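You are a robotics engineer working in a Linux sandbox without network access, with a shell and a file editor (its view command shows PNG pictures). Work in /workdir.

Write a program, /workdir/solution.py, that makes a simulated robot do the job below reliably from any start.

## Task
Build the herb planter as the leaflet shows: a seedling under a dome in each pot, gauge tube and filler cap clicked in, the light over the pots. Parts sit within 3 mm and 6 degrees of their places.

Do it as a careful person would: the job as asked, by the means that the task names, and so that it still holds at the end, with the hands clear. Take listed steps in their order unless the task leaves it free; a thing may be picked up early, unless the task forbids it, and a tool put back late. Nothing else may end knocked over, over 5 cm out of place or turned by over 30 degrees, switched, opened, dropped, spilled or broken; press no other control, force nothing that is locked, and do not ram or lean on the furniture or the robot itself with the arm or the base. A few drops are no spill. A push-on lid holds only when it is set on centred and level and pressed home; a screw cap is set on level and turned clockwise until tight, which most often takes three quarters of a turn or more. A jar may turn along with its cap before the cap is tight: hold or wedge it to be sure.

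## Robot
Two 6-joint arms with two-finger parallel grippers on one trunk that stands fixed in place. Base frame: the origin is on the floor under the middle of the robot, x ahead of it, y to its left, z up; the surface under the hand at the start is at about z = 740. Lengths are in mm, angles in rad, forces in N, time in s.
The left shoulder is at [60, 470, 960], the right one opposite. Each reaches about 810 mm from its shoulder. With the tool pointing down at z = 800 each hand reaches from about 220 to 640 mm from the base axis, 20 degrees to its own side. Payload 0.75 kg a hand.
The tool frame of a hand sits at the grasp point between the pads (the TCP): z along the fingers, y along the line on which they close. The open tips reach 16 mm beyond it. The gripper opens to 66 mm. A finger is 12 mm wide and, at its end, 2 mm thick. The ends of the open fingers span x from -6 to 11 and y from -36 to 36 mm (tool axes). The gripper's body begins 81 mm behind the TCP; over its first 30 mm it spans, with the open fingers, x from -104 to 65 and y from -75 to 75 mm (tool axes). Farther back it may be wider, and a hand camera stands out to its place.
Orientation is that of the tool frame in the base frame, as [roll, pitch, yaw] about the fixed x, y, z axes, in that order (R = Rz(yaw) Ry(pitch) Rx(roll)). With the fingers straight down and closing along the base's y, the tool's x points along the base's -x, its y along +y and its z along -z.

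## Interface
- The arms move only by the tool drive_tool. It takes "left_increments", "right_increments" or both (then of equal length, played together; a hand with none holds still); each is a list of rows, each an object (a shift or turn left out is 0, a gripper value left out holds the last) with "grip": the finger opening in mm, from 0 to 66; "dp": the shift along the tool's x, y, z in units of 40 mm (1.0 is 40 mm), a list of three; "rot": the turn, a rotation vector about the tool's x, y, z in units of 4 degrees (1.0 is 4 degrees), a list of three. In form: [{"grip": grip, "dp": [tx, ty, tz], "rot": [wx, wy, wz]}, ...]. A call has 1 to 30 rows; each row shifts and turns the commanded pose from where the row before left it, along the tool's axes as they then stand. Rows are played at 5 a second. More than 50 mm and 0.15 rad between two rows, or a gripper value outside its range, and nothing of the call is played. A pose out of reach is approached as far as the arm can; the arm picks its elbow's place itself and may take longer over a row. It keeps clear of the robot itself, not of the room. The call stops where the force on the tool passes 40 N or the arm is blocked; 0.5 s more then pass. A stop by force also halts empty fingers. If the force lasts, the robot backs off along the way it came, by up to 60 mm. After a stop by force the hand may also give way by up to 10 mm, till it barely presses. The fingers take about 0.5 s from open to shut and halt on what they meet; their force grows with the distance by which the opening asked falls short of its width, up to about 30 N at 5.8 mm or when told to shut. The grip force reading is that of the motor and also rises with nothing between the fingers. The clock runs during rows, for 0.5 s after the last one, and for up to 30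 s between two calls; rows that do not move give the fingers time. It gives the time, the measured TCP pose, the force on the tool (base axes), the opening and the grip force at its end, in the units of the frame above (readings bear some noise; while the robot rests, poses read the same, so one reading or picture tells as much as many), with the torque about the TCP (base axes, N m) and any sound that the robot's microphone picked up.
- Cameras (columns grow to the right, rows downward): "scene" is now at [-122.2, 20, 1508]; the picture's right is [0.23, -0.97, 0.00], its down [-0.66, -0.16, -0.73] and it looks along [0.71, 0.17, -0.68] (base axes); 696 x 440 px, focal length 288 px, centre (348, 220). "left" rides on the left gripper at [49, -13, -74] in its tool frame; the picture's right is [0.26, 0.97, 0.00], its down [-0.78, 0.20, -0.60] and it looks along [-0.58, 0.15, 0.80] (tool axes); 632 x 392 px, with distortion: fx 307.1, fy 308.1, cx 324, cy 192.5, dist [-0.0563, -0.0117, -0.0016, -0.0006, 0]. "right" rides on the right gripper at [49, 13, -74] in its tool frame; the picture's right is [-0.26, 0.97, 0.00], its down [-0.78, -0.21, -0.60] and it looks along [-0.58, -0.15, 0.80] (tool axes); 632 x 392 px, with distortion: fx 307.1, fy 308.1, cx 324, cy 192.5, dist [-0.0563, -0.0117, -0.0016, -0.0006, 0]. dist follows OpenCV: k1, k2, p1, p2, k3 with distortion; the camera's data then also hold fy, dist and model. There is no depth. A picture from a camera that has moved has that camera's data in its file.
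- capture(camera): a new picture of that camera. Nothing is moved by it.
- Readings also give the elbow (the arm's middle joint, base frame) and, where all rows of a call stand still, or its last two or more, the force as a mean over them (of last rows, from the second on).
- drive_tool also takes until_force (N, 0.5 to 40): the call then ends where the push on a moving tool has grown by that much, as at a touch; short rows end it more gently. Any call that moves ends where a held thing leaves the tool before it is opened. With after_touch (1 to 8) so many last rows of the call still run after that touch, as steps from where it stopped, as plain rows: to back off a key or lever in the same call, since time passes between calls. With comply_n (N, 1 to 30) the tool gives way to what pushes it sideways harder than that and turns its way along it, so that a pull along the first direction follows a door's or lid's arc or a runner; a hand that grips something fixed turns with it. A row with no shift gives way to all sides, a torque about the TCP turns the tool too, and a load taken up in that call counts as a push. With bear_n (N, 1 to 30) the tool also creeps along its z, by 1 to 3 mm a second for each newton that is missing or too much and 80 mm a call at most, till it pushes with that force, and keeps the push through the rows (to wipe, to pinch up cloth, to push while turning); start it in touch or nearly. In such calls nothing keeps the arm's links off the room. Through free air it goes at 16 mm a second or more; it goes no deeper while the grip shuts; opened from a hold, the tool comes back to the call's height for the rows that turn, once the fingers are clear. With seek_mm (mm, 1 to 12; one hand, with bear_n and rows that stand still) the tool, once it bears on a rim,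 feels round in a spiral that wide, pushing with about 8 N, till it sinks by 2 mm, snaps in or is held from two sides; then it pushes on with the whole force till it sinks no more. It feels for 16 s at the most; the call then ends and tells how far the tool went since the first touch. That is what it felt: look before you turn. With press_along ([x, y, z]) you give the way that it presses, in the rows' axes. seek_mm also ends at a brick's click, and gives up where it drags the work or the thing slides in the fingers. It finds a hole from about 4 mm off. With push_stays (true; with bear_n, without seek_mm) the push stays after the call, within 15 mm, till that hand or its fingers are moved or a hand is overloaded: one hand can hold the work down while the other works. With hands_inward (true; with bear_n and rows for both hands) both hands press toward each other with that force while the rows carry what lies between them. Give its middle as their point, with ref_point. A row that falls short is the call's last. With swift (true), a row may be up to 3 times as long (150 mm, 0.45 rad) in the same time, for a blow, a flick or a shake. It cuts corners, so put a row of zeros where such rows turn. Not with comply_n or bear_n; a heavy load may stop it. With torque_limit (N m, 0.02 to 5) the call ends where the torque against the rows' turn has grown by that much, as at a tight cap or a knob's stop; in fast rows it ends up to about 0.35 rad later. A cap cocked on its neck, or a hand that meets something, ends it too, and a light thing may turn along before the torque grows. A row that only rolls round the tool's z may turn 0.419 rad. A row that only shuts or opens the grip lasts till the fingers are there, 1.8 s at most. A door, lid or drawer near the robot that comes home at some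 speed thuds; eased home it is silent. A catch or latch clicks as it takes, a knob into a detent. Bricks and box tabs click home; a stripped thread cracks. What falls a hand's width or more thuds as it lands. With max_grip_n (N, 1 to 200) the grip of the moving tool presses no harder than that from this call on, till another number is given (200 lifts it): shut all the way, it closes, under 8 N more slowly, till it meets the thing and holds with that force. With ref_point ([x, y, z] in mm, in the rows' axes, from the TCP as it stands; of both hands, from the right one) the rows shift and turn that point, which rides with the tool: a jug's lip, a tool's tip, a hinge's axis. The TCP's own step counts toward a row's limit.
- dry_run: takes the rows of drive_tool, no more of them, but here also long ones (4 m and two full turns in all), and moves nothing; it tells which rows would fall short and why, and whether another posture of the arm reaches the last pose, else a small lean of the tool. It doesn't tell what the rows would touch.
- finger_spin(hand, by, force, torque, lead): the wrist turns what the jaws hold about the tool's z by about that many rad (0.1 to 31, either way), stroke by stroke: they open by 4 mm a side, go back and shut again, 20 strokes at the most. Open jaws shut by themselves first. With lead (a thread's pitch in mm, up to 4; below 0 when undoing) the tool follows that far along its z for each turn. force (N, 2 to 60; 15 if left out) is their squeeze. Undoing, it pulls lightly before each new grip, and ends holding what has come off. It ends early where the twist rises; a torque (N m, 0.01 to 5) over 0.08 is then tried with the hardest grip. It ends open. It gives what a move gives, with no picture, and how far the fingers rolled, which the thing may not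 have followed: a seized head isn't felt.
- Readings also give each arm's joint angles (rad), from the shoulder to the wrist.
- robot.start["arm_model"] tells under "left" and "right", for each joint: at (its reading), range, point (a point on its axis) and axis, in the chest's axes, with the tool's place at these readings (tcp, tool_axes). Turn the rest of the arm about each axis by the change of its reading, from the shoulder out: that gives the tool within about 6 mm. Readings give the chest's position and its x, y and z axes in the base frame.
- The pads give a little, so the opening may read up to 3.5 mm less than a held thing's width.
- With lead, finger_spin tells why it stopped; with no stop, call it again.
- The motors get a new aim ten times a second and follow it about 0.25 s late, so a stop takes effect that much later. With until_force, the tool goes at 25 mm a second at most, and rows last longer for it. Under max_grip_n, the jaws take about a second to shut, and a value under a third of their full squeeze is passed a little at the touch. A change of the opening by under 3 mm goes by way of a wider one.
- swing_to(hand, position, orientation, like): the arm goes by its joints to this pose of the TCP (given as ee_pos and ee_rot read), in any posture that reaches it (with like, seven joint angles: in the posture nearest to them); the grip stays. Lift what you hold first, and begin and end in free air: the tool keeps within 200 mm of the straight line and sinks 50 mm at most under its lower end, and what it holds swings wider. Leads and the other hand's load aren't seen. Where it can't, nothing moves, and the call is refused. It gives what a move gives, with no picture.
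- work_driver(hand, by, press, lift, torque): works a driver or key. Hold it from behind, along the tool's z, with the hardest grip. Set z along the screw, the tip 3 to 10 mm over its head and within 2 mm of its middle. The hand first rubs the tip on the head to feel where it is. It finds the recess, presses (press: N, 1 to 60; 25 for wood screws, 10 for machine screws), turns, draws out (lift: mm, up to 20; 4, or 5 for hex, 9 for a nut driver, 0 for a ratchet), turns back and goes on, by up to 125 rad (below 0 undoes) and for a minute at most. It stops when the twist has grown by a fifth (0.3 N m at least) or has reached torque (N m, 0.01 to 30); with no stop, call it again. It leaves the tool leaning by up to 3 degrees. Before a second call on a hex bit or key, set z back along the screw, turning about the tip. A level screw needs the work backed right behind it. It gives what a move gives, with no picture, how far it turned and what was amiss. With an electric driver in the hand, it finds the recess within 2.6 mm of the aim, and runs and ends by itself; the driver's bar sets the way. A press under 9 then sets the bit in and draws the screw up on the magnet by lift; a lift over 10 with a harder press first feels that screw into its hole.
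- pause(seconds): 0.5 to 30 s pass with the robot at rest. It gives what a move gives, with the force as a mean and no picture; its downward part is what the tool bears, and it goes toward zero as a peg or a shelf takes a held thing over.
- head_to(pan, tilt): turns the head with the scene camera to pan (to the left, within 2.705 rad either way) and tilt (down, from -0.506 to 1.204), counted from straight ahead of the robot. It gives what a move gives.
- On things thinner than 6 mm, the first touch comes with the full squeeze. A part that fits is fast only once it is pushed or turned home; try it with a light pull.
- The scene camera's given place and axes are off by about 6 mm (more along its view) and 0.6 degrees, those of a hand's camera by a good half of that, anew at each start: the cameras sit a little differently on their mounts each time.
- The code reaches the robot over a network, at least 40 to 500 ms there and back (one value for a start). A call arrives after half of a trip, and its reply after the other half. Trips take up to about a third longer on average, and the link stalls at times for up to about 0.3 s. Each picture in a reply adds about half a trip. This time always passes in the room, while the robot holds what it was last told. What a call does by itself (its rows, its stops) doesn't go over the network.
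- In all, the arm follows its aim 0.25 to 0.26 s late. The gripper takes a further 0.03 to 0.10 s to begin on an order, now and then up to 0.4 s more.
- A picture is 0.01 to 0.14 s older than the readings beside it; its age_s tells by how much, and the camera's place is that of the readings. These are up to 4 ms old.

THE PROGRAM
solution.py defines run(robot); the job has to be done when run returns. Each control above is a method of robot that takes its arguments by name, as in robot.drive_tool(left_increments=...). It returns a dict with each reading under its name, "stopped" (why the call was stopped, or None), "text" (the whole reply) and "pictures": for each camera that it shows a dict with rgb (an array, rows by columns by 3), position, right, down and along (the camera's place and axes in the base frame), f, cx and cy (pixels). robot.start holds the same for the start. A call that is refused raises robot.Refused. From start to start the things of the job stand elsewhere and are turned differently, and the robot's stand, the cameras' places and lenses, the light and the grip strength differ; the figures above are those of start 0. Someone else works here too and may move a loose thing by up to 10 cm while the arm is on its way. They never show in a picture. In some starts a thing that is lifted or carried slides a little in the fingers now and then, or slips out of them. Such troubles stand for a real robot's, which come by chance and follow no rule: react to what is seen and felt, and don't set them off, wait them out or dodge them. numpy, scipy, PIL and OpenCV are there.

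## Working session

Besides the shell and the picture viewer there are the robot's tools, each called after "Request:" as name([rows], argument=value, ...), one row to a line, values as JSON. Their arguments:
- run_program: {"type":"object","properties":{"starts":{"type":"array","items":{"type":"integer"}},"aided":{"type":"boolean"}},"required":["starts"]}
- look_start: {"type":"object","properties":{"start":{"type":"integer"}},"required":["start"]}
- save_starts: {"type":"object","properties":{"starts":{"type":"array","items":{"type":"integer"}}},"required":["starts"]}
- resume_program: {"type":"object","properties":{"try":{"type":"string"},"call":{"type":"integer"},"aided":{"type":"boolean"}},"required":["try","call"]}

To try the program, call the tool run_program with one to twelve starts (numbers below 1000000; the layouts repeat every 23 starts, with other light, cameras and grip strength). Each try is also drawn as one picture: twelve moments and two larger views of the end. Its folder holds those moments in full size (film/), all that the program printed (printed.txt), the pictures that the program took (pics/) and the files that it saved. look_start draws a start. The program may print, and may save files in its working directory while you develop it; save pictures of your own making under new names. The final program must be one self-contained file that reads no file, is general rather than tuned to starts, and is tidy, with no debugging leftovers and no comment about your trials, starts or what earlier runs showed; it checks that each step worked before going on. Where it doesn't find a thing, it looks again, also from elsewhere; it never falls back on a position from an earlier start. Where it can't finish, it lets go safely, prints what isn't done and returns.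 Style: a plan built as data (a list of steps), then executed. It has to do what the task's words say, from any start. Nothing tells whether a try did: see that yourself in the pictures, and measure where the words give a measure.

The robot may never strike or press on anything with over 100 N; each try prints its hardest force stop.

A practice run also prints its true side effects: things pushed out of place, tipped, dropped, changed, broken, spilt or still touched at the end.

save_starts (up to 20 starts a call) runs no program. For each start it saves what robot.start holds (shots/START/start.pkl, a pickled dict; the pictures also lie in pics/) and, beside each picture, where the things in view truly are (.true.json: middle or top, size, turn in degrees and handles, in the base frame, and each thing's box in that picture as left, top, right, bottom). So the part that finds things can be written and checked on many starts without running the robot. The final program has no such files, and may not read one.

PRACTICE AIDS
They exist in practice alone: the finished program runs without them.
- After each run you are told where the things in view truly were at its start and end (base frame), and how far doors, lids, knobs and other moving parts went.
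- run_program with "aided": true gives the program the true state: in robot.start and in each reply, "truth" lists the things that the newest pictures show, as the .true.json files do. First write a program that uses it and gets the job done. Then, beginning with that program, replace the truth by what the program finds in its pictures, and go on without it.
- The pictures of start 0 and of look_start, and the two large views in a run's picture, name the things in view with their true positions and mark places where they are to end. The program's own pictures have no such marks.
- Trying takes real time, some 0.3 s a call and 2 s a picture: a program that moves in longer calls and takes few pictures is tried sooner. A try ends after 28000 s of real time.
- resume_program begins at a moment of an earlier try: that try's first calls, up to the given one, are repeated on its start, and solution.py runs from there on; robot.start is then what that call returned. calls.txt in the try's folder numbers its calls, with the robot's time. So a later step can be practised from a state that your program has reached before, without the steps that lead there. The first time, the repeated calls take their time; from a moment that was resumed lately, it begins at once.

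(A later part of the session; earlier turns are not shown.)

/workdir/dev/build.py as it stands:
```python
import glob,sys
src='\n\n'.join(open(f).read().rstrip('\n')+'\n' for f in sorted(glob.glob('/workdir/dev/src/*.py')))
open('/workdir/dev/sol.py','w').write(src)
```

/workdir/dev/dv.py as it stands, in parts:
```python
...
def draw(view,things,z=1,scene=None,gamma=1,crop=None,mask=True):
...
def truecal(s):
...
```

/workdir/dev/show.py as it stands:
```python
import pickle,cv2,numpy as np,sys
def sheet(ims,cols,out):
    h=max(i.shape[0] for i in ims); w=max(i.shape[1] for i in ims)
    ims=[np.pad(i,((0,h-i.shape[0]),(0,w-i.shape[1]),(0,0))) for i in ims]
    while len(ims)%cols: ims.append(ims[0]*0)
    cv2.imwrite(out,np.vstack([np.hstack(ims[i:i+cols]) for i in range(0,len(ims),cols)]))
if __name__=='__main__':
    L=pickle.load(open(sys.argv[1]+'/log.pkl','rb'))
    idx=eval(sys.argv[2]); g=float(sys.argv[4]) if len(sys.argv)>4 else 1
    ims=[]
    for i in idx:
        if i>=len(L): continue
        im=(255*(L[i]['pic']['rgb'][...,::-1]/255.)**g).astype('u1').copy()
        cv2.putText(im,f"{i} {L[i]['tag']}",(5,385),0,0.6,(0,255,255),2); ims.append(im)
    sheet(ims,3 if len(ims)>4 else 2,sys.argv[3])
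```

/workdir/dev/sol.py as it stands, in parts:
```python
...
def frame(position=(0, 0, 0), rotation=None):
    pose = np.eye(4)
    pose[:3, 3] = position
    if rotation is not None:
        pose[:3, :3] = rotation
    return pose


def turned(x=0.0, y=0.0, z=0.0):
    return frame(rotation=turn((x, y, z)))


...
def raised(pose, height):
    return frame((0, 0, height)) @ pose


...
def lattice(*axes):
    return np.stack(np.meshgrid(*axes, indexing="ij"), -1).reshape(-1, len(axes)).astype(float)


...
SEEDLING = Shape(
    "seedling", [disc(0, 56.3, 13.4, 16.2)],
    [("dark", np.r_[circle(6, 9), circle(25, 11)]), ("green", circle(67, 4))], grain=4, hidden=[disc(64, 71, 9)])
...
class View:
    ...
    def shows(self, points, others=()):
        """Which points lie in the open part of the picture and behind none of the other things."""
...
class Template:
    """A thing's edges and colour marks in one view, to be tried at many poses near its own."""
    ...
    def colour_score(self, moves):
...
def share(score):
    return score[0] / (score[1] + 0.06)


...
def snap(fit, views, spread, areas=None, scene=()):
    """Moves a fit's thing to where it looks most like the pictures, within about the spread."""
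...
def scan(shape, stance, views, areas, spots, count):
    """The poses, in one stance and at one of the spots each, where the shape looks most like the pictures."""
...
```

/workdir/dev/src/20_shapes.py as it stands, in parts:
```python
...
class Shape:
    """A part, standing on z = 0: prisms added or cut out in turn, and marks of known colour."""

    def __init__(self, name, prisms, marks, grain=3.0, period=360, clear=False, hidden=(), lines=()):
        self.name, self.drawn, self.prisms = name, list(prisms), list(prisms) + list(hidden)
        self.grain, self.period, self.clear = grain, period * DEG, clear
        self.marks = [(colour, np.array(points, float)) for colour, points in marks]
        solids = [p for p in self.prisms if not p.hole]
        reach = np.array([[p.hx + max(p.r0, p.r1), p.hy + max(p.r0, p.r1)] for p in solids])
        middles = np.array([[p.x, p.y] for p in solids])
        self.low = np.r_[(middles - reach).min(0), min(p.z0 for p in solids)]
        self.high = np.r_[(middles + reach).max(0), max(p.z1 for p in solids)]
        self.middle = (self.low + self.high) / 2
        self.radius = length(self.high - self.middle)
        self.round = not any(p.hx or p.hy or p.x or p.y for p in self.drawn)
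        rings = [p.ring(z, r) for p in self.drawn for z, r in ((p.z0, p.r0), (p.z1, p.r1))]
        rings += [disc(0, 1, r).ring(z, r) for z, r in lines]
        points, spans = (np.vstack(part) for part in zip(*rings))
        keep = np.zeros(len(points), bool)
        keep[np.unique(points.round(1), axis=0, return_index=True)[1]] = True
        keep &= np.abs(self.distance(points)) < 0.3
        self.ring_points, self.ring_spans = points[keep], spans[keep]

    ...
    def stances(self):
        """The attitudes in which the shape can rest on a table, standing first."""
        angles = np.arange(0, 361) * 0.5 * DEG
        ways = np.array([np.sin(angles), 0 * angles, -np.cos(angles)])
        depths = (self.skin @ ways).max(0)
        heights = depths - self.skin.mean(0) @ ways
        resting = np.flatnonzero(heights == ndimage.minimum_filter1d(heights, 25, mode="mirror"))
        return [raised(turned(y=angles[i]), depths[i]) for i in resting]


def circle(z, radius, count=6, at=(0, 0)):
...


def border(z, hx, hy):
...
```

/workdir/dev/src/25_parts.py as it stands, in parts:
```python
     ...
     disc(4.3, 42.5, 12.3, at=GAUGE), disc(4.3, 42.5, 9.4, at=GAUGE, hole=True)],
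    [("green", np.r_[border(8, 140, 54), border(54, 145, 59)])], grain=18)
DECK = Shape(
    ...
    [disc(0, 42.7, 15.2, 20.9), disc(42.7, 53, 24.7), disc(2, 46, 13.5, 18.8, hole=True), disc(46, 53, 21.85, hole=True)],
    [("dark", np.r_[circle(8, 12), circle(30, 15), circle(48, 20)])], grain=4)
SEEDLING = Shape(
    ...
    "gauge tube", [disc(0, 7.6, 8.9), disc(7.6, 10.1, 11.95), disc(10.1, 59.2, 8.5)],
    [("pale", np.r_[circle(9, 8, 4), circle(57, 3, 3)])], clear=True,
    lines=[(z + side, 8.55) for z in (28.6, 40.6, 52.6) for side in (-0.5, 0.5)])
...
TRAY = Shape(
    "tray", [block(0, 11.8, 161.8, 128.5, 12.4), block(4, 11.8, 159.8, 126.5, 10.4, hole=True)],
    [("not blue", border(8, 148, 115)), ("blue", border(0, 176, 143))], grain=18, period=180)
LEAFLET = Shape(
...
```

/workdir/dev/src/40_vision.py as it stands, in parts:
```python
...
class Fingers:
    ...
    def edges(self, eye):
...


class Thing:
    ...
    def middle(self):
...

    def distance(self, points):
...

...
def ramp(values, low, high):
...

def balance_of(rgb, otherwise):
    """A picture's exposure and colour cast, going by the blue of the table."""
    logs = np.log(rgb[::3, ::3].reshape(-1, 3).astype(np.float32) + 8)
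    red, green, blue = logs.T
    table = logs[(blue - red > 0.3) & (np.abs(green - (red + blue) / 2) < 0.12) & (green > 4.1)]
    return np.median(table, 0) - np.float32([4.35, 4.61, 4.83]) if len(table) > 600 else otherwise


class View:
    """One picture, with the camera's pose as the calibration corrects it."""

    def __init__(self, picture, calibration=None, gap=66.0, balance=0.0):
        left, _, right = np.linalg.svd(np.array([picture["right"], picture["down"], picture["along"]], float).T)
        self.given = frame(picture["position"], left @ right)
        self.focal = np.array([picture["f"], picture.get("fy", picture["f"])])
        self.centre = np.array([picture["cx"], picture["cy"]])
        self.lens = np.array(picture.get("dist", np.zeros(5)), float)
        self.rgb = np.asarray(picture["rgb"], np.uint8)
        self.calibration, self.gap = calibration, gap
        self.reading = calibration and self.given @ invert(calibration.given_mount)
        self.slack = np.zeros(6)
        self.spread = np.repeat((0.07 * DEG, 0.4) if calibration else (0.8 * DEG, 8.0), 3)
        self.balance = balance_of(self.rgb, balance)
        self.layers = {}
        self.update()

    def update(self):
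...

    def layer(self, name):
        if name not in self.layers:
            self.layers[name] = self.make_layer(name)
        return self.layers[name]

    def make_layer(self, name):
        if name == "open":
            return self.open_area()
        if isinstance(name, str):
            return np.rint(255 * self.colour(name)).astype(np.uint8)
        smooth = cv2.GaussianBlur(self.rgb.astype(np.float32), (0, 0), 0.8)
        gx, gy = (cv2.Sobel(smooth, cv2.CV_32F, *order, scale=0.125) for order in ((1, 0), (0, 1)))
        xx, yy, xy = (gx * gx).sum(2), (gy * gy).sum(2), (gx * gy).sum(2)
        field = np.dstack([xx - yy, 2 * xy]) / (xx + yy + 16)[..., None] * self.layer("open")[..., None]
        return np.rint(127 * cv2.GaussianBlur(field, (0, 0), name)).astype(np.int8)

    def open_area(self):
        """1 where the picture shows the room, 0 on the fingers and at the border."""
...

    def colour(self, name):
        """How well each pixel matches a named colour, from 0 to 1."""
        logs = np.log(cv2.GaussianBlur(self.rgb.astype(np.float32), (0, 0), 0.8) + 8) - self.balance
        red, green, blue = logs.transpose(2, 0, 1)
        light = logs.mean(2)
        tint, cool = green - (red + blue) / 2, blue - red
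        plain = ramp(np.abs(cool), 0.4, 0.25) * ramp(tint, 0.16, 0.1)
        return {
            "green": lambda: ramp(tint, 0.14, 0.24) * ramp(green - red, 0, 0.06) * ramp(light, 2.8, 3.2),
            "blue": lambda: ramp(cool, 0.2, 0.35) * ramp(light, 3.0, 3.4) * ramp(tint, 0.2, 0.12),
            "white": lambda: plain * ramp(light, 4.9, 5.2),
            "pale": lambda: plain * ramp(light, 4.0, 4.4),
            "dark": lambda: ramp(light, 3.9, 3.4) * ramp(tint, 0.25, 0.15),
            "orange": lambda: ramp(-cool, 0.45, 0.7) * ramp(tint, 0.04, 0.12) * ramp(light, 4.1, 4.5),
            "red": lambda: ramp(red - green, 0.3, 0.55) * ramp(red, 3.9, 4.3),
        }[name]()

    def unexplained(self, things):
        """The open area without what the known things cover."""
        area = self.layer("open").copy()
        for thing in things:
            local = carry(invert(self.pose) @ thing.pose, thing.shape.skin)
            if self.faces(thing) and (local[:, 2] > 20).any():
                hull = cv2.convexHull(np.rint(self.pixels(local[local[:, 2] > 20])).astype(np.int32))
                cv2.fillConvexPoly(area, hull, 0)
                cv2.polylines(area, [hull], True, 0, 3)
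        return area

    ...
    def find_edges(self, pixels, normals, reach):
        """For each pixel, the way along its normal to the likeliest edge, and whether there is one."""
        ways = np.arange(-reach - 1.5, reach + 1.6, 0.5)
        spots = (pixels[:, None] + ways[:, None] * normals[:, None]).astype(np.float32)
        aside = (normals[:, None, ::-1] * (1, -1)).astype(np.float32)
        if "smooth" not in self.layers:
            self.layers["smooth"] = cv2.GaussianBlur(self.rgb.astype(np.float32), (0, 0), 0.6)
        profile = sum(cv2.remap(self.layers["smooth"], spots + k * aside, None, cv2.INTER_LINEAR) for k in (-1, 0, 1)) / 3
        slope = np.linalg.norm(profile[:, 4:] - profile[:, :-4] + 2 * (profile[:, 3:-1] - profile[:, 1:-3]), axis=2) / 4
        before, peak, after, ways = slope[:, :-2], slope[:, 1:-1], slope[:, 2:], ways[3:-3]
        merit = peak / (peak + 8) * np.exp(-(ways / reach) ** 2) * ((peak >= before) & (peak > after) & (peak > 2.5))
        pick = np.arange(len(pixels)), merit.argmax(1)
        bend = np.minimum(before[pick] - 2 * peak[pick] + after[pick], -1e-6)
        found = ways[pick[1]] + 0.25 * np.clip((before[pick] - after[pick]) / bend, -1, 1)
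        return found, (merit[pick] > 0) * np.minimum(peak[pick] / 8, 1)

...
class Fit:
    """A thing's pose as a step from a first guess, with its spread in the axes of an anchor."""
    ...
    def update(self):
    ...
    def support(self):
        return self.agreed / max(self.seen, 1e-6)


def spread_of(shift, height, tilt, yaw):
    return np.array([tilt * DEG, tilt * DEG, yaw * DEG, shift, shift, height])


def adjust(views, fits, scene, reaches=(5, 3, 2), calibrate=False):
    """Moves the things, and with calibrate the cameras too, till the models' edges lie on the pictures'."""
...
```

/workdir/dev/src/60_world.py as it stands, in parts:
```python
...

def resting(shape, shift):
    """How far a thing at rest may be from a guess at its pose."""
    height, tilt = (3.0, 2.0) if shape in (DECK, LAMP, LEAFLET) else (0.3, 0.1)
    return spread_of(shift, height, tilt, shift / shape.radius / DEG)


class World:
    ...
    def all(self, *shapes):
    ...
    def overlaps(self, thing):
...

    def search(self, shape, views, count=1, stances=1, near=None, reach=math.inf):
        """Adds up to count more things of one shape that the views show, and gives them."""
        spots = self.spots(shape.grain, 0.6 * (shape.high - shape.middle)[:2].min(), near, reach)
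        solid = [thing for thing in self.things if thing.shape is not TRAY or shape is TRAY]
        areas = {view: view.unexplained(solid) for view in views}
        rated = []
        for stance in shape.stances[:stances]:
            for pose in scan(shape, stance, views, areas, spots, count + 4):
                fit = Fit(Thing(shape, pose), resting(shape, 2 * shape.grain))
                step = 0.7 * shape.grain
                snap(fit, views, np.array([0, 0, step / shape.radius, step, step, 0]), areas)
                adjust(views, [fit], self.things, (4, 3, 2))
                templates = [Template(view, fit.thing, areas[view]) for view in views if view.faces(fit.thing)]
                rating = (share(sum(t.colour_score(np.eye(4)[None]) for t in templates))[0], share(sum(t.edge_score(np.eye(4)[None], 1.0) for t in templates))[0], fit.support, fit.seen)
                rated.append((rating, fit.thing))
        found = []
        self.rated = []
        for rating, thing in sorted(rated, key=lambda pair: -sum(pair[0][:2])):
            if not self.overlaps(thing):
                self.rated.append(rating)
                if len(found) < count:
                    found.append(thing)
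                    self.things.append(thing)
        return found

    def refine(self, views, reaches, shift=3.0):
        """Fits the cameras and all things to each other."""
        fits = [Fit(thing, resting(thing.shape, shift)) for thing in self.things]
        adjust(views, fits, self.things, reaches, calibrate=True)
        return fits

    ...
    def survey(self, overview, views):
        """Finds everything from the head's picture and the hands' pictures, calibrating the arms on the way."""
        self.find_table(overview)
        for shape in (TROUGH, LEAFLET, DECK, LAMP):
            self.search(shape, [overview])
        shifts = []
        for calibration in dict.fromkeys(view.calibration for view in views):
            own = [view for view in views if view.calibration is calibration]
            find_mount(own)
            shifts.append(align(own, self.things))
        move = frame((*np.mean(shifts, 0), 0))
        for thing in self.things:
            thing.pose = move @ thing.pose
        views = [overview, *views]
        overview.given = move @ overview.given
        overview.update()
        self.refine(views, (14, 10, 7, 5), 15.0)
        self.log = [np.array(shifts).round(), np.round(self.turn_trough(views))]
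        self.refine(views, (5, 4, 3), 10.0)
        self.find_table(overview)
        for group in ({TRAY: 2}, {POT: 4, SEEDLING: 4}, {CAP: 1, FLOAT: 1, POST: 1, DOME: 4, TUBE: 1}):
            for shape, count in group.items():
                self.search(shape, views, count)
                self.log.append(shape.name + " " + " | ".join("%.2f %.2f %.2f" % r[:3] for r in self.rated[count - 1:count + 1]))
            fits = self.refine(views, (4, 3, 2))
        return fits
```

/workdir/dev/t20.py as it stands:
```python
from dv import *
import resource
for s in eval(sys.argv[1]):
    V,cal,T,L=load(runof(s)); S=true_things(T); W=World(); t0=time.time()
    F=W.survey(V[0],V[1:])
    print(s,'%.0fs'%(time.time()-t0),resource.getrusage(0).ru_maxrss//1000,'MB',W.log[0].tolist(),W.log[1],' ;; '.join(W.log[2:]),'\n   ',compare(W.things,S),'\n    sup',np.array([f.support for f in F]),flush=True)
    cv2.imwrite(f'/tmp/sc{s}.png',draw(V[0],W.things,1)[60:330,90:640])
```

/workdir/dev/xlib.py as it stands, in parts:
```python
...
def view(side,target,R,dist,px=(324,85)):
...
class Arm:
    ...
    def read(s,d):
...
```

View /tmp/a.png

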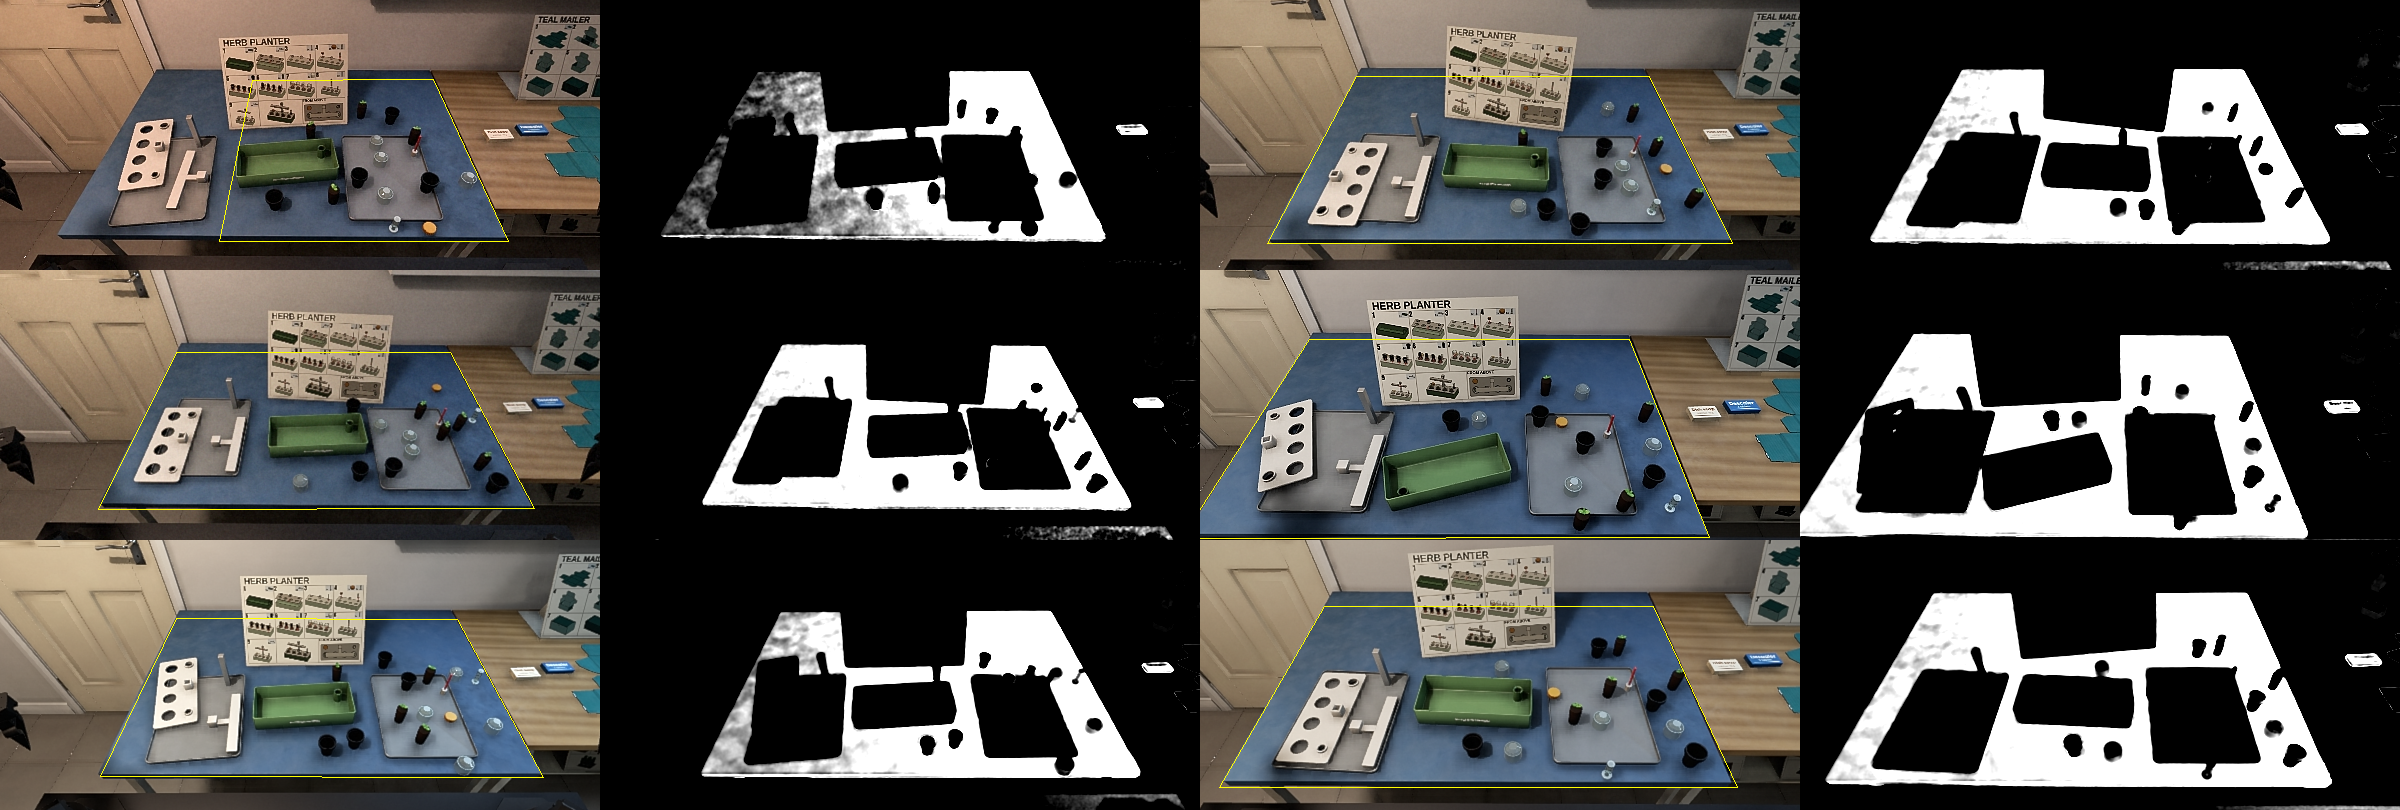

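```bash
cd /workdir/dev; python - <<'E'
s=open('src/40_vision.py').read()
a=s.index('def balance_of'); b=s.index('class View:')
s=s[:a]+'''def balanced(rgb):
    """A picture's log colours, freed of exposure and colour cast by the blue of the table."""
    logs = np.log(cv2.GaussianBlur(rgb.astype(np.float32), (0, 0), 0.8) + 8)
    where = lattice([1], np.linspace(-0.6, 0.6, rgb.shape[0]), np.linspace(-1, 1, rgb.shape[1])).astype(np.float32)
    some, colours = where[::13], logs.reshape(-1, 3)[::13]
    cast = np.array([[0.2] * 3, [0.0] * 3, [0.0] * 3])
    for _ in range(4):
        red, green, blue = (colours - some @ cast).T
        table = (blue - red > 0.28) & (np.abs(green - (red + blue) / 2) < 0.12) & (green > 4.0)
        if table.sum() > 400:
            spots, excess = some[table], colours[table] - (4.35, 4.61, 4.83)
            light = excess.mean(1, keepdims=True)
            cast = np.linalg.solve(spots.T @ spots + np.diag([0, 50, 50]), spots.T @ (excess - light))
            cast[0] += np.median(light)
    return logs - (where @ cast.astype(np.float32)).reshape(logs.shape)


def colours_of(rgb):
    """How well each pixel matches each named colour, from 0 to 255."""
    red, green, blue = balanced(rgb).transpose(2, 0, 1)
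    light, tint, cool = (red + green + blue) / 3, green - (red + blue) / 2, blue - red
    plain = ramp(np.abs(cool), 0.4, 0.25) * ramp(tint, 0.16, 0.1)
    matches = {
        "green": ramp(tint, 0.14, 0.24) * ramp(green - red, 0, 0.06) * ramp(light, 2.8, 3.2),
        "blue": ramp(cool, 0.2, 0.35) * ramp(light, 3.0, 3.4) * ramp(tint, 0.2, 0.12),
        "white": plain * ramp(light, 4.9, 5.2),
        "pale": plain * ramp(light, 4.0, 4.4),
        "dark": ramp(light, 3.9, 3.4) * ramp(tint, 0.25, 0.15),
        "orange": ramp(-cool, 0.45, 0.7) * ramp(tint, 0.04, 0.12) * ramp(light, 4.1, 4.5),
        "red": ramp(red - green, 0.3, 0.55) * ramp(red, 3.9, 4.3),
    }
    return {name: (255 * match).astype(np.uint8) for name, match in matches.items()}


'''+s[b:]
a=s.index('    def colour(self, name):'); b=s.index('    def unexplained')
s=s[:a]+s[b:]
s=s.replace(", gap=66.0, balance=0.0):",", gap=66.0):").replace("        self.balance = balance_of(self.rgb, balance)\n","")
a=s.index('    def layer(self, name):'); b=s.index('        smooth = cv2.GaussianBlur(self.rgb.astype(np.float32), (0, 0), 0.8)')
s=s[:a]+'''    def layer(self, name):
        """The open area, the smoothed picture, a colour's match or, for a blur, the edges' directions."""
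        if name not in self.layers:
            if name == "open":
                self.layers[name] = self.open_area()
            elif name == "smooth":
                self.layers[name] = cv2.GaussianBlur(self.rgb.astype(np.uint16) * 64, (0, 0), 0.6)
            elif isinstance(name, str):
                self.layers.update(colours_of(self.rgb))
            else:
                self.layers[name] = self.edge_field(name)
        return self.layers[name]

    def edge_field(self, blur):
'''+s[b:]
s=s.replace("cv2.GaussianBlur(field, (0, 0), name)","cv2.GaussianBlur(field, (0, 0), blur)")
s=s.replace('''        if "smooth" not in self.layers:
            self.layers["smooth"] = cv2.GaussianBlur(self.rgb.astype(np.float32), (0, 0), 0.6)
        profile = sum(cv2.remap(self.layers["smooth"], spots + k * aside, None, cv2.INTER_LINEAR) for k in (-1, 0, 1)) / 3
''','''        profile = sum(cv2.remap(self.layer("smooth"), spots + k * aside, None, cv2.INTER_LINEAR) for k in (-1, 0, 1)) / np.float32(192)
''')
open('src/40_vision.py','w').write(s)
s=open('src/60_world.py').read()
s=s.replace('''                self.search(shape, views, count)
''','''                if len(self.search(shape, views, count)) < count:
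                    self.search(shape, views, count - len(self.all(shape)), stances=2)
''')
open('src/60_world.py','w').write(s)
E
(timeout 570 python t20.py "range(23,46,2)" > /tmp/o0 &  timeout 570 python t20.py "range(24,46,2)" > /tmp/o1; wait); cat /tmp/o0 /tmp/o1 | grep -v '  sup' | sed 's/seedling/sdl/; s/filler //; s/gauge //' | cut -c1-330
```

```text
23 35s 237 MB [[-20.0, 2.0], [-23.0, -5.0]] [166.  61.] tray 0.90 0.71 0.65 | 0.85 0.59 0.58 ;; pot 0.87 0.67 0.72 ;; sdl 0.95 0.70 0.94 ;; cap 0.72 0.79 0.83 ;; float 0.97 0.60 0.90 ;; post 0.68 0.61 0.91 ;; dome 0.99 0.42 0.85 | 0.99 0.22 0.29 ;; tube 0.99 0.30 0.65 | 0.83 0.31 0.23 
    shift [0.7 0.2] -0.07 err [0.2 0.5 0.7 0.3 0.9 0.  0.4 0.3 0.1 0.5 0.5 0.4 0.1 0.6 0.5 0.5] {'trough': -0.2, 'deck': -0.2, 'post': 0.3} 
25 35s 248 MB [[-5.0, -11.0], [-0.0, -2.0]] [182.  30.] tray 0.90 0.77 0.69 | 0.83 0.55 0.54 ;; pot 0.88 0.66 0.74 ;; sdl 0.97 0.71 0.90 ;; cap 0.85 0.83 0.93 ;; float 0.90 0.61 0.89 ;; post 0.96 0.61 0.91 | 0.90 0.37 0.54 ;; dome 0.91 0.57 0.87 ;; tube 0.99 0.39 0.69 
    shift [-2.5  2.1] -0.18 err [0.6 0.4 0.2 0.6 0.7 0.4 0.7 0.5 0.3 0.1 0.7 0.3 0.1 0.1 0.3 0.1] {'trough': -0.5, 'deck': -0.2, 'post': -0.1} 
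27 33s 248 MB [[9.0, -4.0], [0.0, 0.0]] [ 65. 175.] tray 0.91 0.72 0.69 | 0.87 0.53 0.66 ;; pot 0.89 0.64 0.66 | 0.72 0.13 0.36 ;; sdl 0.87 0.71 0.89 ;; cap 0.96 0.87 0.87 ;; float 0.94 0.56 0.91 ;; post 0.79 0.61 0.90 | 0.93 0.26 0.47 ;; dome 0.99 0.42 0.86 | 0.98 0.18 0.31 ;; tube 0.99 0.43 0.66 
    shift [4.5 4. ] -0.53 err [0.3 0.3 0.6 0.4 0.1 0.2 0.1 0.5 0.4 0.5 0.3 0.  0.9 0.4 0.2 0.5] {'trough': -0.4, 'deck': -0.3, 'post': 0.8} 
29 36s 252 MB [[-10.0, 3.0], [-5.0, -1.0]] [193.  52.] tray 0.87 0.64 0.68 | 0.78 0.52 0.60 ;; pot 0.82 0.67 0.70 ;; sdl 0.86 0.73 0.92 ;; cap 0.76 0.79 0.88 ;; float 0.96 0.57 0.88 ;; post 0.94 0.62 0.91 | 0.94 0.29 0.40 ;; dome 0.99 0.46 0.77 | 0.74 0.39 0.29 ;; tube 0.99 0.33 0.65 | 0.90 0.23 0.26 
    shift [-3.1 -2.2] 0.21 err [0.1 0.7 0.3 0.2 0.6 0.5 0.4 0.3 0.4 0.8 0.3 0.5 1.  0.3 0.5 0.4] {'trough': -0.1, 'deck': -0.2, 'post': 0.2} 
31 36s 252 MB [[-3.0, -3.0], [-13.0, -5.0]] [182.  42.] tray 0.91 0.73 0.72 | 0.91 0.58 0.62 ;; pot 0.80 0.66 0.71 ;; sdl 0.95 0.73 0.86 ;; cap 0.93 0.77 0.86 ;; float 0.94 0.60 0.89 | 0.87 0.08 0.16 ;; post 0.84 0.66 0.89 | 0.93 0.22 0.35 ;; dome 0.82 0.56 0.87 | 0.99 0.19 0.24 ;; tube 0.97 0.41 0.65 
    shift [1.  1.4] -0.01 err [0.1 0.1 0.2 0.1 0.2 0.4 0.8 0.3 0.5 0.3 0.3 0.4 0.2 0.3 0.2 0.5] {'trough': -0.1, 'deck': -0.1, 'post': 0.3} 
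33 36s 254 MB [[8.0, -1.0], [1.0, -10.0]] [179.  57.] tray 0.90 0.70 0.70 | 0.88 0.62 0.48 ;; pot 0.91 0.61 0.70 ;; sdl 0.85 0.74 0.92 | 0.35 0.35 0.28 ;; cap 0.92 0.76 0.87 ;; float 0.95 0.59 0.90 ;; post 0.79 0.61 0.90 | 0.89 0.21 0.33 ;; dome 0.82 0.53 0.84 | 0.97 0.21 0.37 ;; tube 0.98 0.39 0.67 
    shift [1.4 3.1] -0.28 err [0.5 0.4 0.5 0.5 0.3 0.3 0.3 0.1 0.2 0.3 0.2 0.4 0.7 0.3 0.1 0.9] {'trough': 0.5, 'deck': 0.5, 'post': 0.4} 
35 33s 254 MB [[5.0, -10.0], [-2.0, -11.0]] [214.  37.] tray 0.91 0.74 0.69 | 0.93 0.66 0.48 ;; pot 0.87 0.66 0.78 | 0.81 0.12 0.36 ;; sdl 0.89 0.73 0.82 ;; cap 0.97 0.85 0.90 ;; float 0.91 0.64 0.93 ;; post 0.97 0.65 0.90 | 0.92 0.40 0.67 ;; dome 0.99 0.47 0.84 ;; tube 0.98 0.36 0.72 | 0.83 0.40 0.25 
    shift [-4.4  0.7] -0.12 err [0.4 1.  0.2 0.3 0.3 0.2 0.1 0.3 0.4 0.5 0.3 0.2 0.3 0.2 0.2 0.9] {'trough': -0.5, 'deck': -0.2, 'post': -0.8} 
37 35s 254 MB [[-5.0, 14.0], [-5.0, 14.0]] [ 42. 201.] tray 0.90 0.67 0.65 | 0.87 0.57 0.65 ;; pot 0.96 0.60 0.72 ;; sdl 0.90 0.71 0.81 ;; cap 0.95 0.79 0.69 ;; float 0.92 0.62 0.92 | 0.56 0.29 0.55 ;; post 0.92 0.61 0.90 | 0.88 0.40 0.70 ;; dome 0.98 0.46 0.89 | 0.97 0.18 0.45 ;; tube 0.99 0.36 0.73 | 0.67 0.55 0.34 
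    shift [-1.   0.4] 0.23 err [0.5 0.7 0.2 0.6 0.1 0.1 0.9 0.7 0.3 0.1 0.5 0.2 0.4 0.6 0.1 0.5] {'trough': -0.3, 'deck': -0.1, 'post': 0.2} 
39 38s 254 MB [[1.0, -11.0], [2.0, -17.0]] [ 60. 132.] tray 0.90 0.70 0.67 | 0.89 0.55 0.55 ;; pot 0.94 0.62 0.65 | 0.61 0.22 0.35 ;; sdl 0.85 0.66 0.80 | 0.54 0.38 0.13 ;; cap 0.92 0.81 0.89 ;; float 0.94 0.59 0.93 ;; post 0.89 0.59 0.82 | 0.88 0.38 0.76 ;; dome 0.99 0.46 0.82 ;; tube 0.99 0.45 0.71 
    shift [-0.3 -1.1] -0.01 err [0.2 1.7 0.6 0.4 0.5 0.2 0.2 0.4 0.2 0.5 0.6 0.2 0.8 1.  0.2 0.1] {'trough': 0.4, 'deck': -0.3, 'post': 0.2} 
41 39s 254 MB [[1.0, -2.0], [7.0, 5.0]] [ 50. 202.] tray 0.93 0.74 0.74 | 0.87 0.46 0.60 ;; pot 0.96 0.60 0.69 ;; sdl 0.88 0.76 0.95 ;; cap 0.98 0.82 0.88 ;; float 0.93 0.59 0.94 ;; post 0.84 0.63 0.94 | 0.92 0.20 0.32 ;; dome 0.98 0.49 0.91 | 0.99 0.22 0.36 ;; tube 0.98 0.38 0.72 
    shift [2.7 0.9] -0.12 err [0.5 0.2 0.2 0.3 0.8 0.3 0.1 0.1 0.2 0.5 0.7 0.2 0.2 0.3 0.3 0.3] {'trough': 0.2, 'deck': 0.5, 'post': 0.1} 
43 40s 254 MB [[2.0, 5.0], [7.0, 8.0]] [ 79. 178.] tray 0.93 0.72 0.74 | 0.88 0.53 0.56 ;; pot 0.88 0.66 0.72 ;; sdl 0.92 0.75 0.90 ;; cap 0.75 0.79 0.95 ;; float 0.92 0.59 0.92 ;; post 0.95 0.58 0.88 | 0.83 0.37 0.56 ;; dome 0.99 0.46 0.85 | 0.97 0.23 0.47 ;; tube 0.99 0.33 0.73 
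    shift [-1.1  3. ] -0.01 err [0.4 0.4 0.  0.4 0.7 0.3 0.6 0.8 0.5 0.2 0.4 0.6 0.1 0.3 0.4 0.9] {'trough': -0.5, 'deck': -0.0, 'post': -0.1} 
45 39s 254 MB [[-2.0, 3.0], [1.0, -2.0]] [201.  47.] tray 0.93 0.69 0.70 | 0.88 0.58 0.59 ;; pot 0.85 0.69 0.74 ;; sdl 0.97 0.68 0.92 ;; cap 0.97 0.81 0.88 ;; float 0.94 0.58 0.86 | 0.75 0.30 0.42 ;; post 0.81 0.53 0.86 ;; dome 0.99 0.48 0.84 | 0.88 0.30 0.26 ;; tube 0.98 0.43 0.66 
    shift [ 8.7 -1. ] -0.15 err [0.3 0.1 0.1 0.4 0.3 0.5 0.2 0.2 0.5 0.3 0.2 0.1 0.2 0.8 0.4 0.3] {'trough': 0.2, 'deck': -0.2, 'post': 0.1} 
24 38s 229 MB [[10.0, 1.0], [7.0, -15.0]] [193.  48.] tray 0.89 0.69 0.72 | 0.84 0.59 0.63 ;; pot 0.84 0.66 0.72 | 0.76 0.17 0.39 ;; sdl 0.97 0.65 0.89 | 0.00 0.45 0.41 ;; cap 0.88 0.87 0.89 ;; float 0.94 0.60 0.93 ;; post 0.96 0.61 0.93 | 0.85 0.34 0.39 ;; dome 0.98 0.43 0.82 | 0.95 0.20 0.33 ;; tube 0.98 0.40 0.68 
    shift [ 4.4 -4.7] 0.42 err [0.4 0.6 0.2 0.5 0.2 0.1 0.4 0.2 0.1 0.4 0.1 0.6 0.1 0.3 0.4 0.5] {'trough': -0.3, 'deck': -0.3, 'post': -0.8} 
26 35s 246 MB [[2.0, -0.0], [4.0, -5.0]] [175.  59.] tray 0.89 0.71 0.75 | 0.91 0.60 0.51 ;; pot 0.89 0.65 0.72 ;; sdl 0.91 0.76 0.95 ;; cap 0.89 0.76 0.89 ;; float 0.97 0.61 0.90 | 0.73 0.21 0.31 ;; post 0.88 0.60 0.88 | 0.94 0.25 0.39 ;; dome 0.99 0.52 0.88 | 0.93 0.26 0.30 ;; tube 0.99 0.35 0.69 | 0.85 0.18 0.28 
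    shift [ 0.8 -4.5] 0.56 err [0.4 0.4 0.8 0.1 0.1 0.1 0.3 0.3 0.6 0.3 0.5 0.3 0.5 1.  0.5 0.2] {'trough': -0.1, 'deck': 0.5, 'post': 0.2} 
28 33s 251 MB [[-8.0, -9.0], [5.0, -14.0]] [151.  50.] tray 0.93 0.75 0.67 | 0.91 0.59 0.59 ;; pot 0.89 0.62 0.70 ;; sdl 0.89 0.74 0.83 ;; cap 0.94 0.82 0.85 ;; float 0.87 0.62 0.91 ;; post 0.84 0.62 0.88 | 0.91 0.37 0.59 ;; dome 0.99 0.48 0.87 | 0.87 0.31 0.39 ;; tube 0.98 0.27 0.65 
    shift [-2.9 -0.2] -0.20 err [0.6 0.4 0.4 0.3 0.1 0.5 0.2 0.  0.2 0.4 0.2 0.4 0.3 0.8 0.2 0.2] {'trough': 0.2, 'deck': 0.3, 'post': 0.5} 
30 35s 251 MB [[8.0, -2.0], [12.0, 7.0]] [ 61. 141.] tray 0.89 0.75 0.69 | 0.91 0.59 0.60 ;; pot 0.93 0.63 0.71 ;; sdl 0.87 0.72 0.88 ;; cap 0.98 0.85 0.88 ;; float 0.91 0.59 0.90 ;; post 0.97 0.61 0.91 | 0.83 0.42 0.56 ;; dome 0.99 0.46 0.89 | 0.98 0.21 0.25 ;; tube 0.98 0.41 0.68 | 0.83 0.42 0.35 
    shift [ 2.9 -0.5] 0.16 err [0.4 0.7 0.4 0.4 0.3 0.2 0.4 0.3 0.2 0.2 0.4 0.7 0.3 0.8 0.1 0.3] {'trough': -0.3, 'deck': 0.4, 'post': 0.2} 
32 38s 251 MB [[-10.0, 5.0], [-22.0, -10.0]] [187.  69.] tray 0.88 0.72 0.73 | 0.90 0.58 0.63 ;; pot 0.84 0.66 0.75 ;; sdl 0.93 0.73 0.84 ;; cap 0.93 0.83 0.82 ;; float 0.96 0.59 0.89 ;; post 0.91 0.63 0.87 | 0.72 0.45 0.26 ;; dome 0.99 0.45 0.81 ;; tube 0.99 0.35 0.66 
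    shift [-2.  -0.2] -0.03 err [0.2 0.3 0.4 0.3 0.7 0.6 0.7 0.3 0.5 0.1 0.4 0.4 0.3 0.4 0.2 0.5] {'trough': 0.0, 'deck': -0.1, 'post': -0.2} 
34 38s 252 MB [[-1.0, -10.0], [8.0, -11.0]] [220.  18.] tray 0.92 0.72 0.68 | 0.90 0.55 0.57 ;; pot 0.91 0.64 0.69 | 0.56 0.56 0.21 ;; sdl 0.91 0.75 0.88 | 0.64 0.47 0.20 ;; cap 0.74 0.89 0.90 ;; float 0.93 0.60 0.90 ;; post 0.82 0.60 0.88 | 0.83 0.38 0.60 ;; dome 0.72 0.59 0.90 | 0.94 0.20 0.26 ;; tube 0.99 0.36 0.71 
    shift [0.7 0.8] 0.18 err [0.2 1.6 0.4 0.5 0.2 0.1 0.4 0.6 0.1 0.2 0.9 0.3 0.3 0.5 0.2 0.4] {'trough': 0.0, 'deck': 0.0, 'post': -0.1} 
36 36s 252 MB [[-0.0, -14.0], [-8.0, -24.0]] [200.  53.] tray 0.90 0.72 0.76 | 0.91 0.59 0.57 ;; pot 0.90 0.59 0.66 | 0.69 0.14 0.33 ;; sdl 0.94 0.70 0.82 ;; cap 0.84 0.86 0.84 ;; float 0.94 0.57 0.89 ;; post 0.87 0.58 0.91 | 0.86 0.17 0.32 ;; dome 0.96 0.57 0.86 | 0.95 0.22 0.37 ;; tube 0.99 0.35 0.73 
    shift [-0.4 -4.7] 0.18 err [0.5 0.6 0.3 0.5 0.1 0.1 0.2 0.5 0.1 0.2 0.5 0.1 0.6 0.1 0.3 1. ] {'trough': -0.2, 'deck': -0.2, 'post': -0.0} 
38 37s 252 MB [[-2.0, -0.0], [7.0, -1.0]] [164.  35.] tray 0.90 0.70 0.71 | 0.88 0.61 0.53 ;; pot 0.93 0.65 0.71 ;; sdl 0.91 0.69 0.80 ;; cap 0.93 0.86 0.82 ;; float 0.94 0.56 0.84 ;; post 0.86 0.60 0.83 ;; dome 0.74 0.60 0.83 | 0.98 0.29 0.37 ;; tube 0.98 0.30 0.64 
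    shift [1.4 1.2] -0.23 err [0.8 0.5 0.3 1.1 0.5 0.9 0.7 0.2 0.1 0.2 0.4 0.4 0.4 0.2 0.2 1.1] {'trough': -0.5, 'deck': -0.3, 'post': -0.2} 
40 37s 252 MB [[1.0, 3.0], [-20.0, 5.0]] [133.  50.] tray 0.91 0.64 0.70 | 0.86 0.60 0.58 ;; pot 0.84 0.65 0.56 | 0.64 0.43 0.30 ;; sdl 0.94 0.71 0.90 ;; cap 0.96 0.84 0.84 ;; float 0.93 0.63 0.88 ;; post 0.90 0.63 0.87 | 0.86 0.45 0.57 ;; dome 0.99 0.44 0.84 | 0.99 0.24 0.41 ;; tube 0.98 0.38 0.64 
    shift [-1.3 -0.4] -0.09 err [0.5 0.5 1.  0.5 0.3 0.7 0.1 0.5 0.6 0.1 0.5 0.7 0.3 0.2 0.3 0.2] {'trough': 0.5, 'deck': -0.4, 'post': -0.3} 
42 72s 283 MB [[-14.0, -11.0], [-6.0, -19.0]] [ 72. 117.] tray 0.90 0.74 0.72 | 0.79 0.44 0.66 ;; pot 0.88 0.65 0.74 ;; sdl 0.97 0.77 0.95 ;; cap 0.67 0.87 0.84 ;; float 0.94 0.60 0.93 ;; post 0.92 0.64 0.85 | 0.65 0.38 0.32 ;; dome 0.99 0.45 0.82 | 0.98 0.23 0.29 ;; tube  
    shift [-2.4  3.3] -0.26 err [0.1 0.9 0.4 0.2 0.3 0.8 0.4 0.6 0.2 0.7 0.2 0.5 0.5 0.4 0.1 0.4] {'trough': 0.3, 'deck': 0.4, 'post': -0.4} 
44 40s 283 MB [[-7.0, 4.0], [-10.0, -9.0]] [210.  24.] tray 0.95 0.70 0.68 | 0.90 0.67 0.63 ;; pot 0.80 0.68 0.72 | 0.64 0.41 0.21 ;; sdl 0.90 0.69 0.86 ;; cap 0.95 0.86 0.86 ;; float 0.91 0.62 0.90 | 0.88 0.24 0.43 ;; post 0.74 0.62 0.91 | 0.87 0.44 0.67 ;; dome 0.99 0.48 0.80 | 0.94 0.23 0.26 ;; tube 0.98 0.41 0.71 | 0.93 0.31
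    shift [-9.  -1.7] 0.28 err [0.3 0.6 0.4 0.1 0.2 0.5 0.2 0.3 0.8 0.5 0.5 0.1 0.3 1.  0.2 0.4] {'trough': -0.2, 'deck': -0.1, 'post': 0.0} 
```

```bash
cd /workdir/dev; cat > t22.py <<'E'
from dv import *
V,S,sup=truecal(42)
c=(545,-425,750); ims=[]
for i,v in enumerate(V):
    if v.shows(np.array([c],float))[0]: 
        im=draw(v,[],3,crop=(c,60),mask=False).copy(); cv2.putText(im,str(i),(5,20),0,.7,(0,255,255),2); ims.append(im)
sheet(ims,5,'/tmp/a.png')
E
python t22.py
```

```text
(no output)
```

View /tmp/a.png

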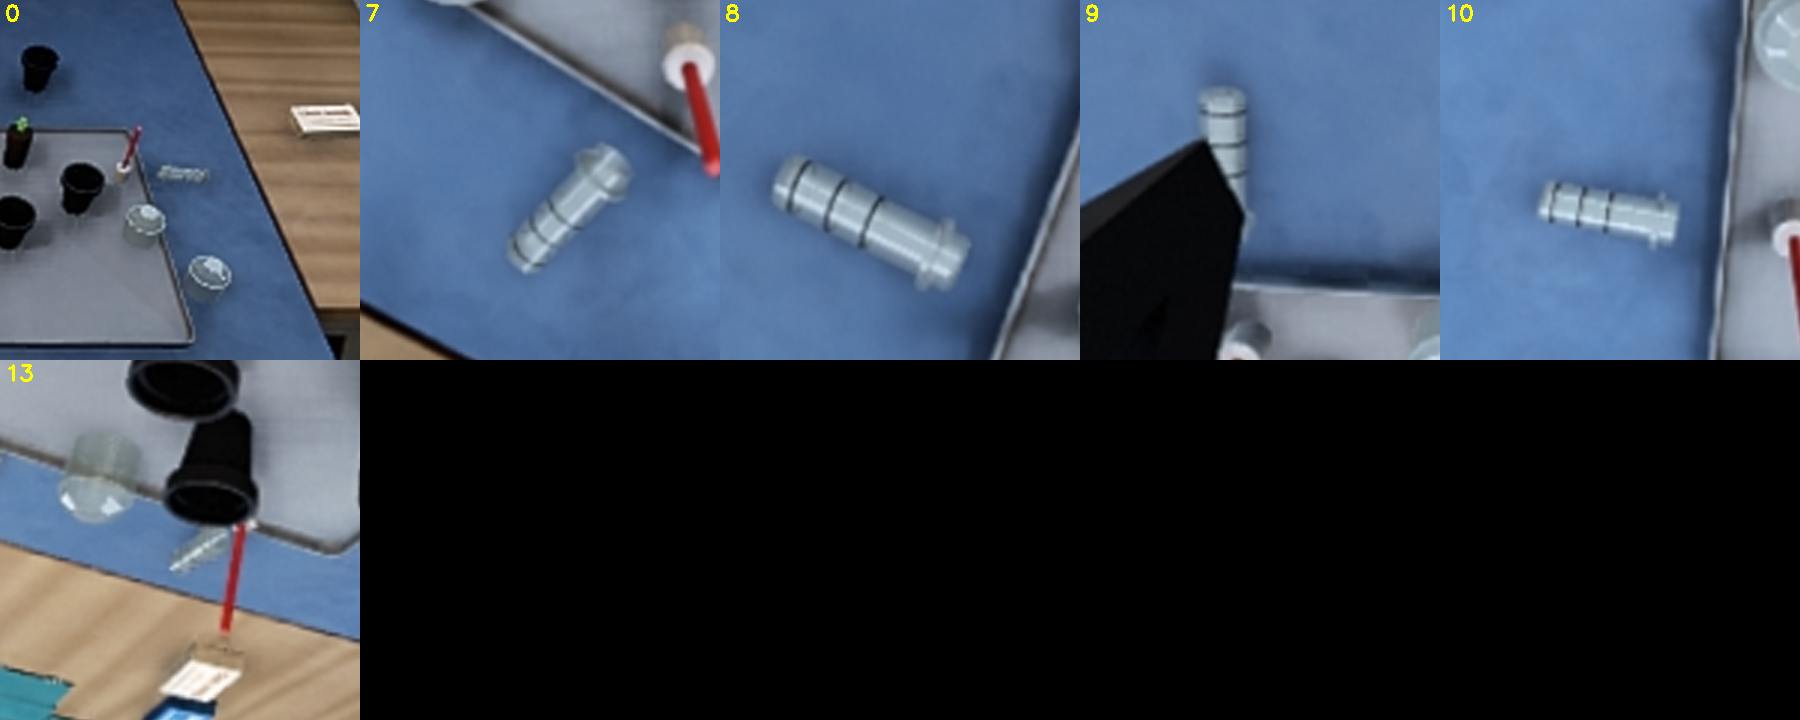

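```bash
cd /workdir/dev; python - <<'E'
s=open('src/20_shapes.py').read()
s=s.replace("        return [raised(turned(y=angles[i]), depths[i]) for i in resting]\n","        return [frame((-self.middle[2] * ways[0, i], 0, depths[i])) @ turned(y=angles[i]) for i in resting]\n")
s=s.replace("marks, grain=3.0, period=360,","marks, sharp=0.87, grain=3.0, period=360,")
s=s.replace("self.grain, self.period, self.clear = grain, period * DEG, clear","self.sharp, self.grain, self.period, self.clear = sharp, grain, period * DEG, clear")
s=s.replace('''    """A part, standing on z = 0: prisms added or cut out in turn, and marks of known colour."""
''','''    """A part, standing on z = 0: prisms added or cut out in turn, and marks of known colour.

    sharp is the share of its edges that pictures show, grain the step of a search for it, and period
    the turn in degrees after which it looks the same. Hidden prisms are obstacles without clear edges.
    """
''')
open('src/20_shapes.py','w').write(s)
s=open('src/25_parts.py').read()
s=s.replace("border(54, 145, 59)])], grain=18)","border(54, 145, 59)])], sharp=0.8, grain=18)")
s=s.replace("circle(48, 20)])], grain=4)","circle(48, 20)])], sharp=0.68, grain=4)")
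s=s.replace("circle(57, 3, 3)])], clear=True,","circle(57, 3, 3)])], sharp=0.66, clear=True,")
s=s.replace("grain=18, period=180","sharp=0.62, grain=18, period=180")
open('src/25_parts.py','w').write(s)
s=open('src/60_world.py').read()
a=s.index('    def search('); b=s.index('    def refine(')
s=s[:a]+'''    def search(self, shape, views, count=1, stances=1, near=None, reach=math.inf):
        """Adds up to count more things of one shape that the views show, and gives them."""
        spots = self.spots(shape.grain, 0.6 * (shape.high - shape.middle)[:2].min(), near, reach)
        for thing in self.things if shape.grain < 5 else ():
            spots = spots[thing.distance(spots + 10 * UP) > 5]
        solid = [thing for thing in self.things if thing.shape is not TRAY or shape is TRAY]
        areas = {view: view.unexplained(solid) for view in views}
        rated, found, step = [], [], 0.7 * shape.grain
        for stance in shape.stances[:stances]:
            for pose in scan(shape, stance, views, areas, spots, count + 4):
                fit = Fit(Thing(shape, pose), resting(shape, 2 * shape.grain))
                snap(fit, views, np.array([0, 0, step / shape.radius, step, step, 0]), areas)
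                adjust(views, [fit], self.things, (4, 3, 2))
                templates = [Template(view, fit.thing, areas[view]) for view in views]
                colour = share(sum(template.colour_score(np.eye(4)[None]) for template in templates))[0]
                rated.append((fit.rating * min(1.0, 0.4 + colour), fit.thing))
        self.rated = []
        for rating, thing in sorted(rated, key=lambda pair: -pair[0]):
            if not self.overlaps(thing):
                self.rated.append(rating)
            if rating > SURE and len(found) < count and not self.overlaps(thing):
                found.append(thing)
                self.things.append(thing)
        return found

'''+s[b:]
s=s.replace('''" | ".join("%.2f %.2f %.2f" % r[:3] for r in self.rated[count - 1:count + 1])''','''" | ".join("%.2f" % r for r in self.rated[count - 1:count + 1])''')
s=s.replace('def resting(','SURE = 0.7\n\n\ndef resting(',1)
open('src/60_world.py','w').write(s)
s=open('src/40_vision.py').read()
s=s.replace('''        return self.agreed / max(self.seen, 1e-6)
''','''        return self.agreed / max(self.seen, 1e-6)

    @property
    def rating(self):
        """About 1 where the pictures show the thing as they should, and less where they show little of it."""
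        return self.agreed / (self.seen + 3) / self.thing.shape.sharp
''')
open('src/40_vision.py','w').write(s)
E
(timeout 570 python t20.py "(42,)" > /tmp/o0 &  timeout 570 python t20.py "(40,39)" > /tmp/o1; wait); cat /tmp/o0 /tmp/o1 | cut -c1-330
```

```text
42 69s 265 MB [[-10.0, -14.0], [-6.0, -21.0]] [111.  74.] tray 1.06 | 1.01 ;; pot 0.81 ;; seedling 0.77 ;; filler cap 0.90 ;; float 1.04 ;; post 1.02 | 0.29 ;; dome 0.92 | 0.29 ;; gauge tube 0.50 | 0.38 
    shift [1.2 4.6] -0.43 err [0.  0.9 0.4 0.2 0.4 0.7 0.6 0.5 0.4 0.8 0.1 0.3 0.5 0.3 0.2 0.4] {'trough': 0.3, 'deck': 0.4, 'post': 0.0} 
    sup [0.81 1.   0.89 0.91 0.8  0.72 0.75 0.74 0.73 0.73 0.97 0.97 0.93 0.96 0.85 0.93 0.9  0.89 0.9  0.86 0.83]
40 39s 230 MB [[2.0, 3.0], [-20.0, 8.0]] [156.  49.] tray 1.09 | 0.98 ;; pot 0.96 ;; seedling 1.00 ;; filler cap 0.95 ;; float 0.99 ;; post 1.00 | 0.64 ;; dome 0.93 | 0.46 ;; gauge tube 0.97 | 0.64 
    shift [-1.2 -0.4] -0.09 err [0.5 0.5 1.  0.5 0.3 0.7 0.1 0.5 0.6 0.1 0.5 0.7 0.3 0.2 0.3 0.2] {'trough': 0.5, 'deck': -0.4, 'post': -0.3} 
    sup [0.78 0.99 0.88 0.83 0.77 0.75 0.68 0.69 0.67 0.69 0.95 0.92 0.89 0.88 0.79 0.92 0.91 0.88 0.89 0.86 0.84 0.65]
39 60s 255 MB [[-2.0, -3.0], [2.0, -16.0]] [105.  63.] tray 1.03 | 0.96 ;; pot 0.82 | 0.32 ;; seedling  ;; filler cap 0.97 ;; float 0.99 ;; post 0.81 | 0.67 ;; dome 0.88 | 0.29 ;; gauge tube 1.06 | 0.51 
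    shift [-2.4  1.1] 0.04 err [  0.7   2.    0.4   0.4   0.4   0.4   0.3   0.6   0.5 119.2   0.4   0.5   1.    1.4   0.2 541.7] {'trough': 0.4, 'deck': -0.3, 'post': 42.9} 
    sup [0.82 0.85 0.78 0.81 0.76 0.75 0.73 0.7  0.71 0.67 0.91 0.94 0.77 0.86 0.93 0.78 0.91 0.87 0.8  0.86 0.72]
```

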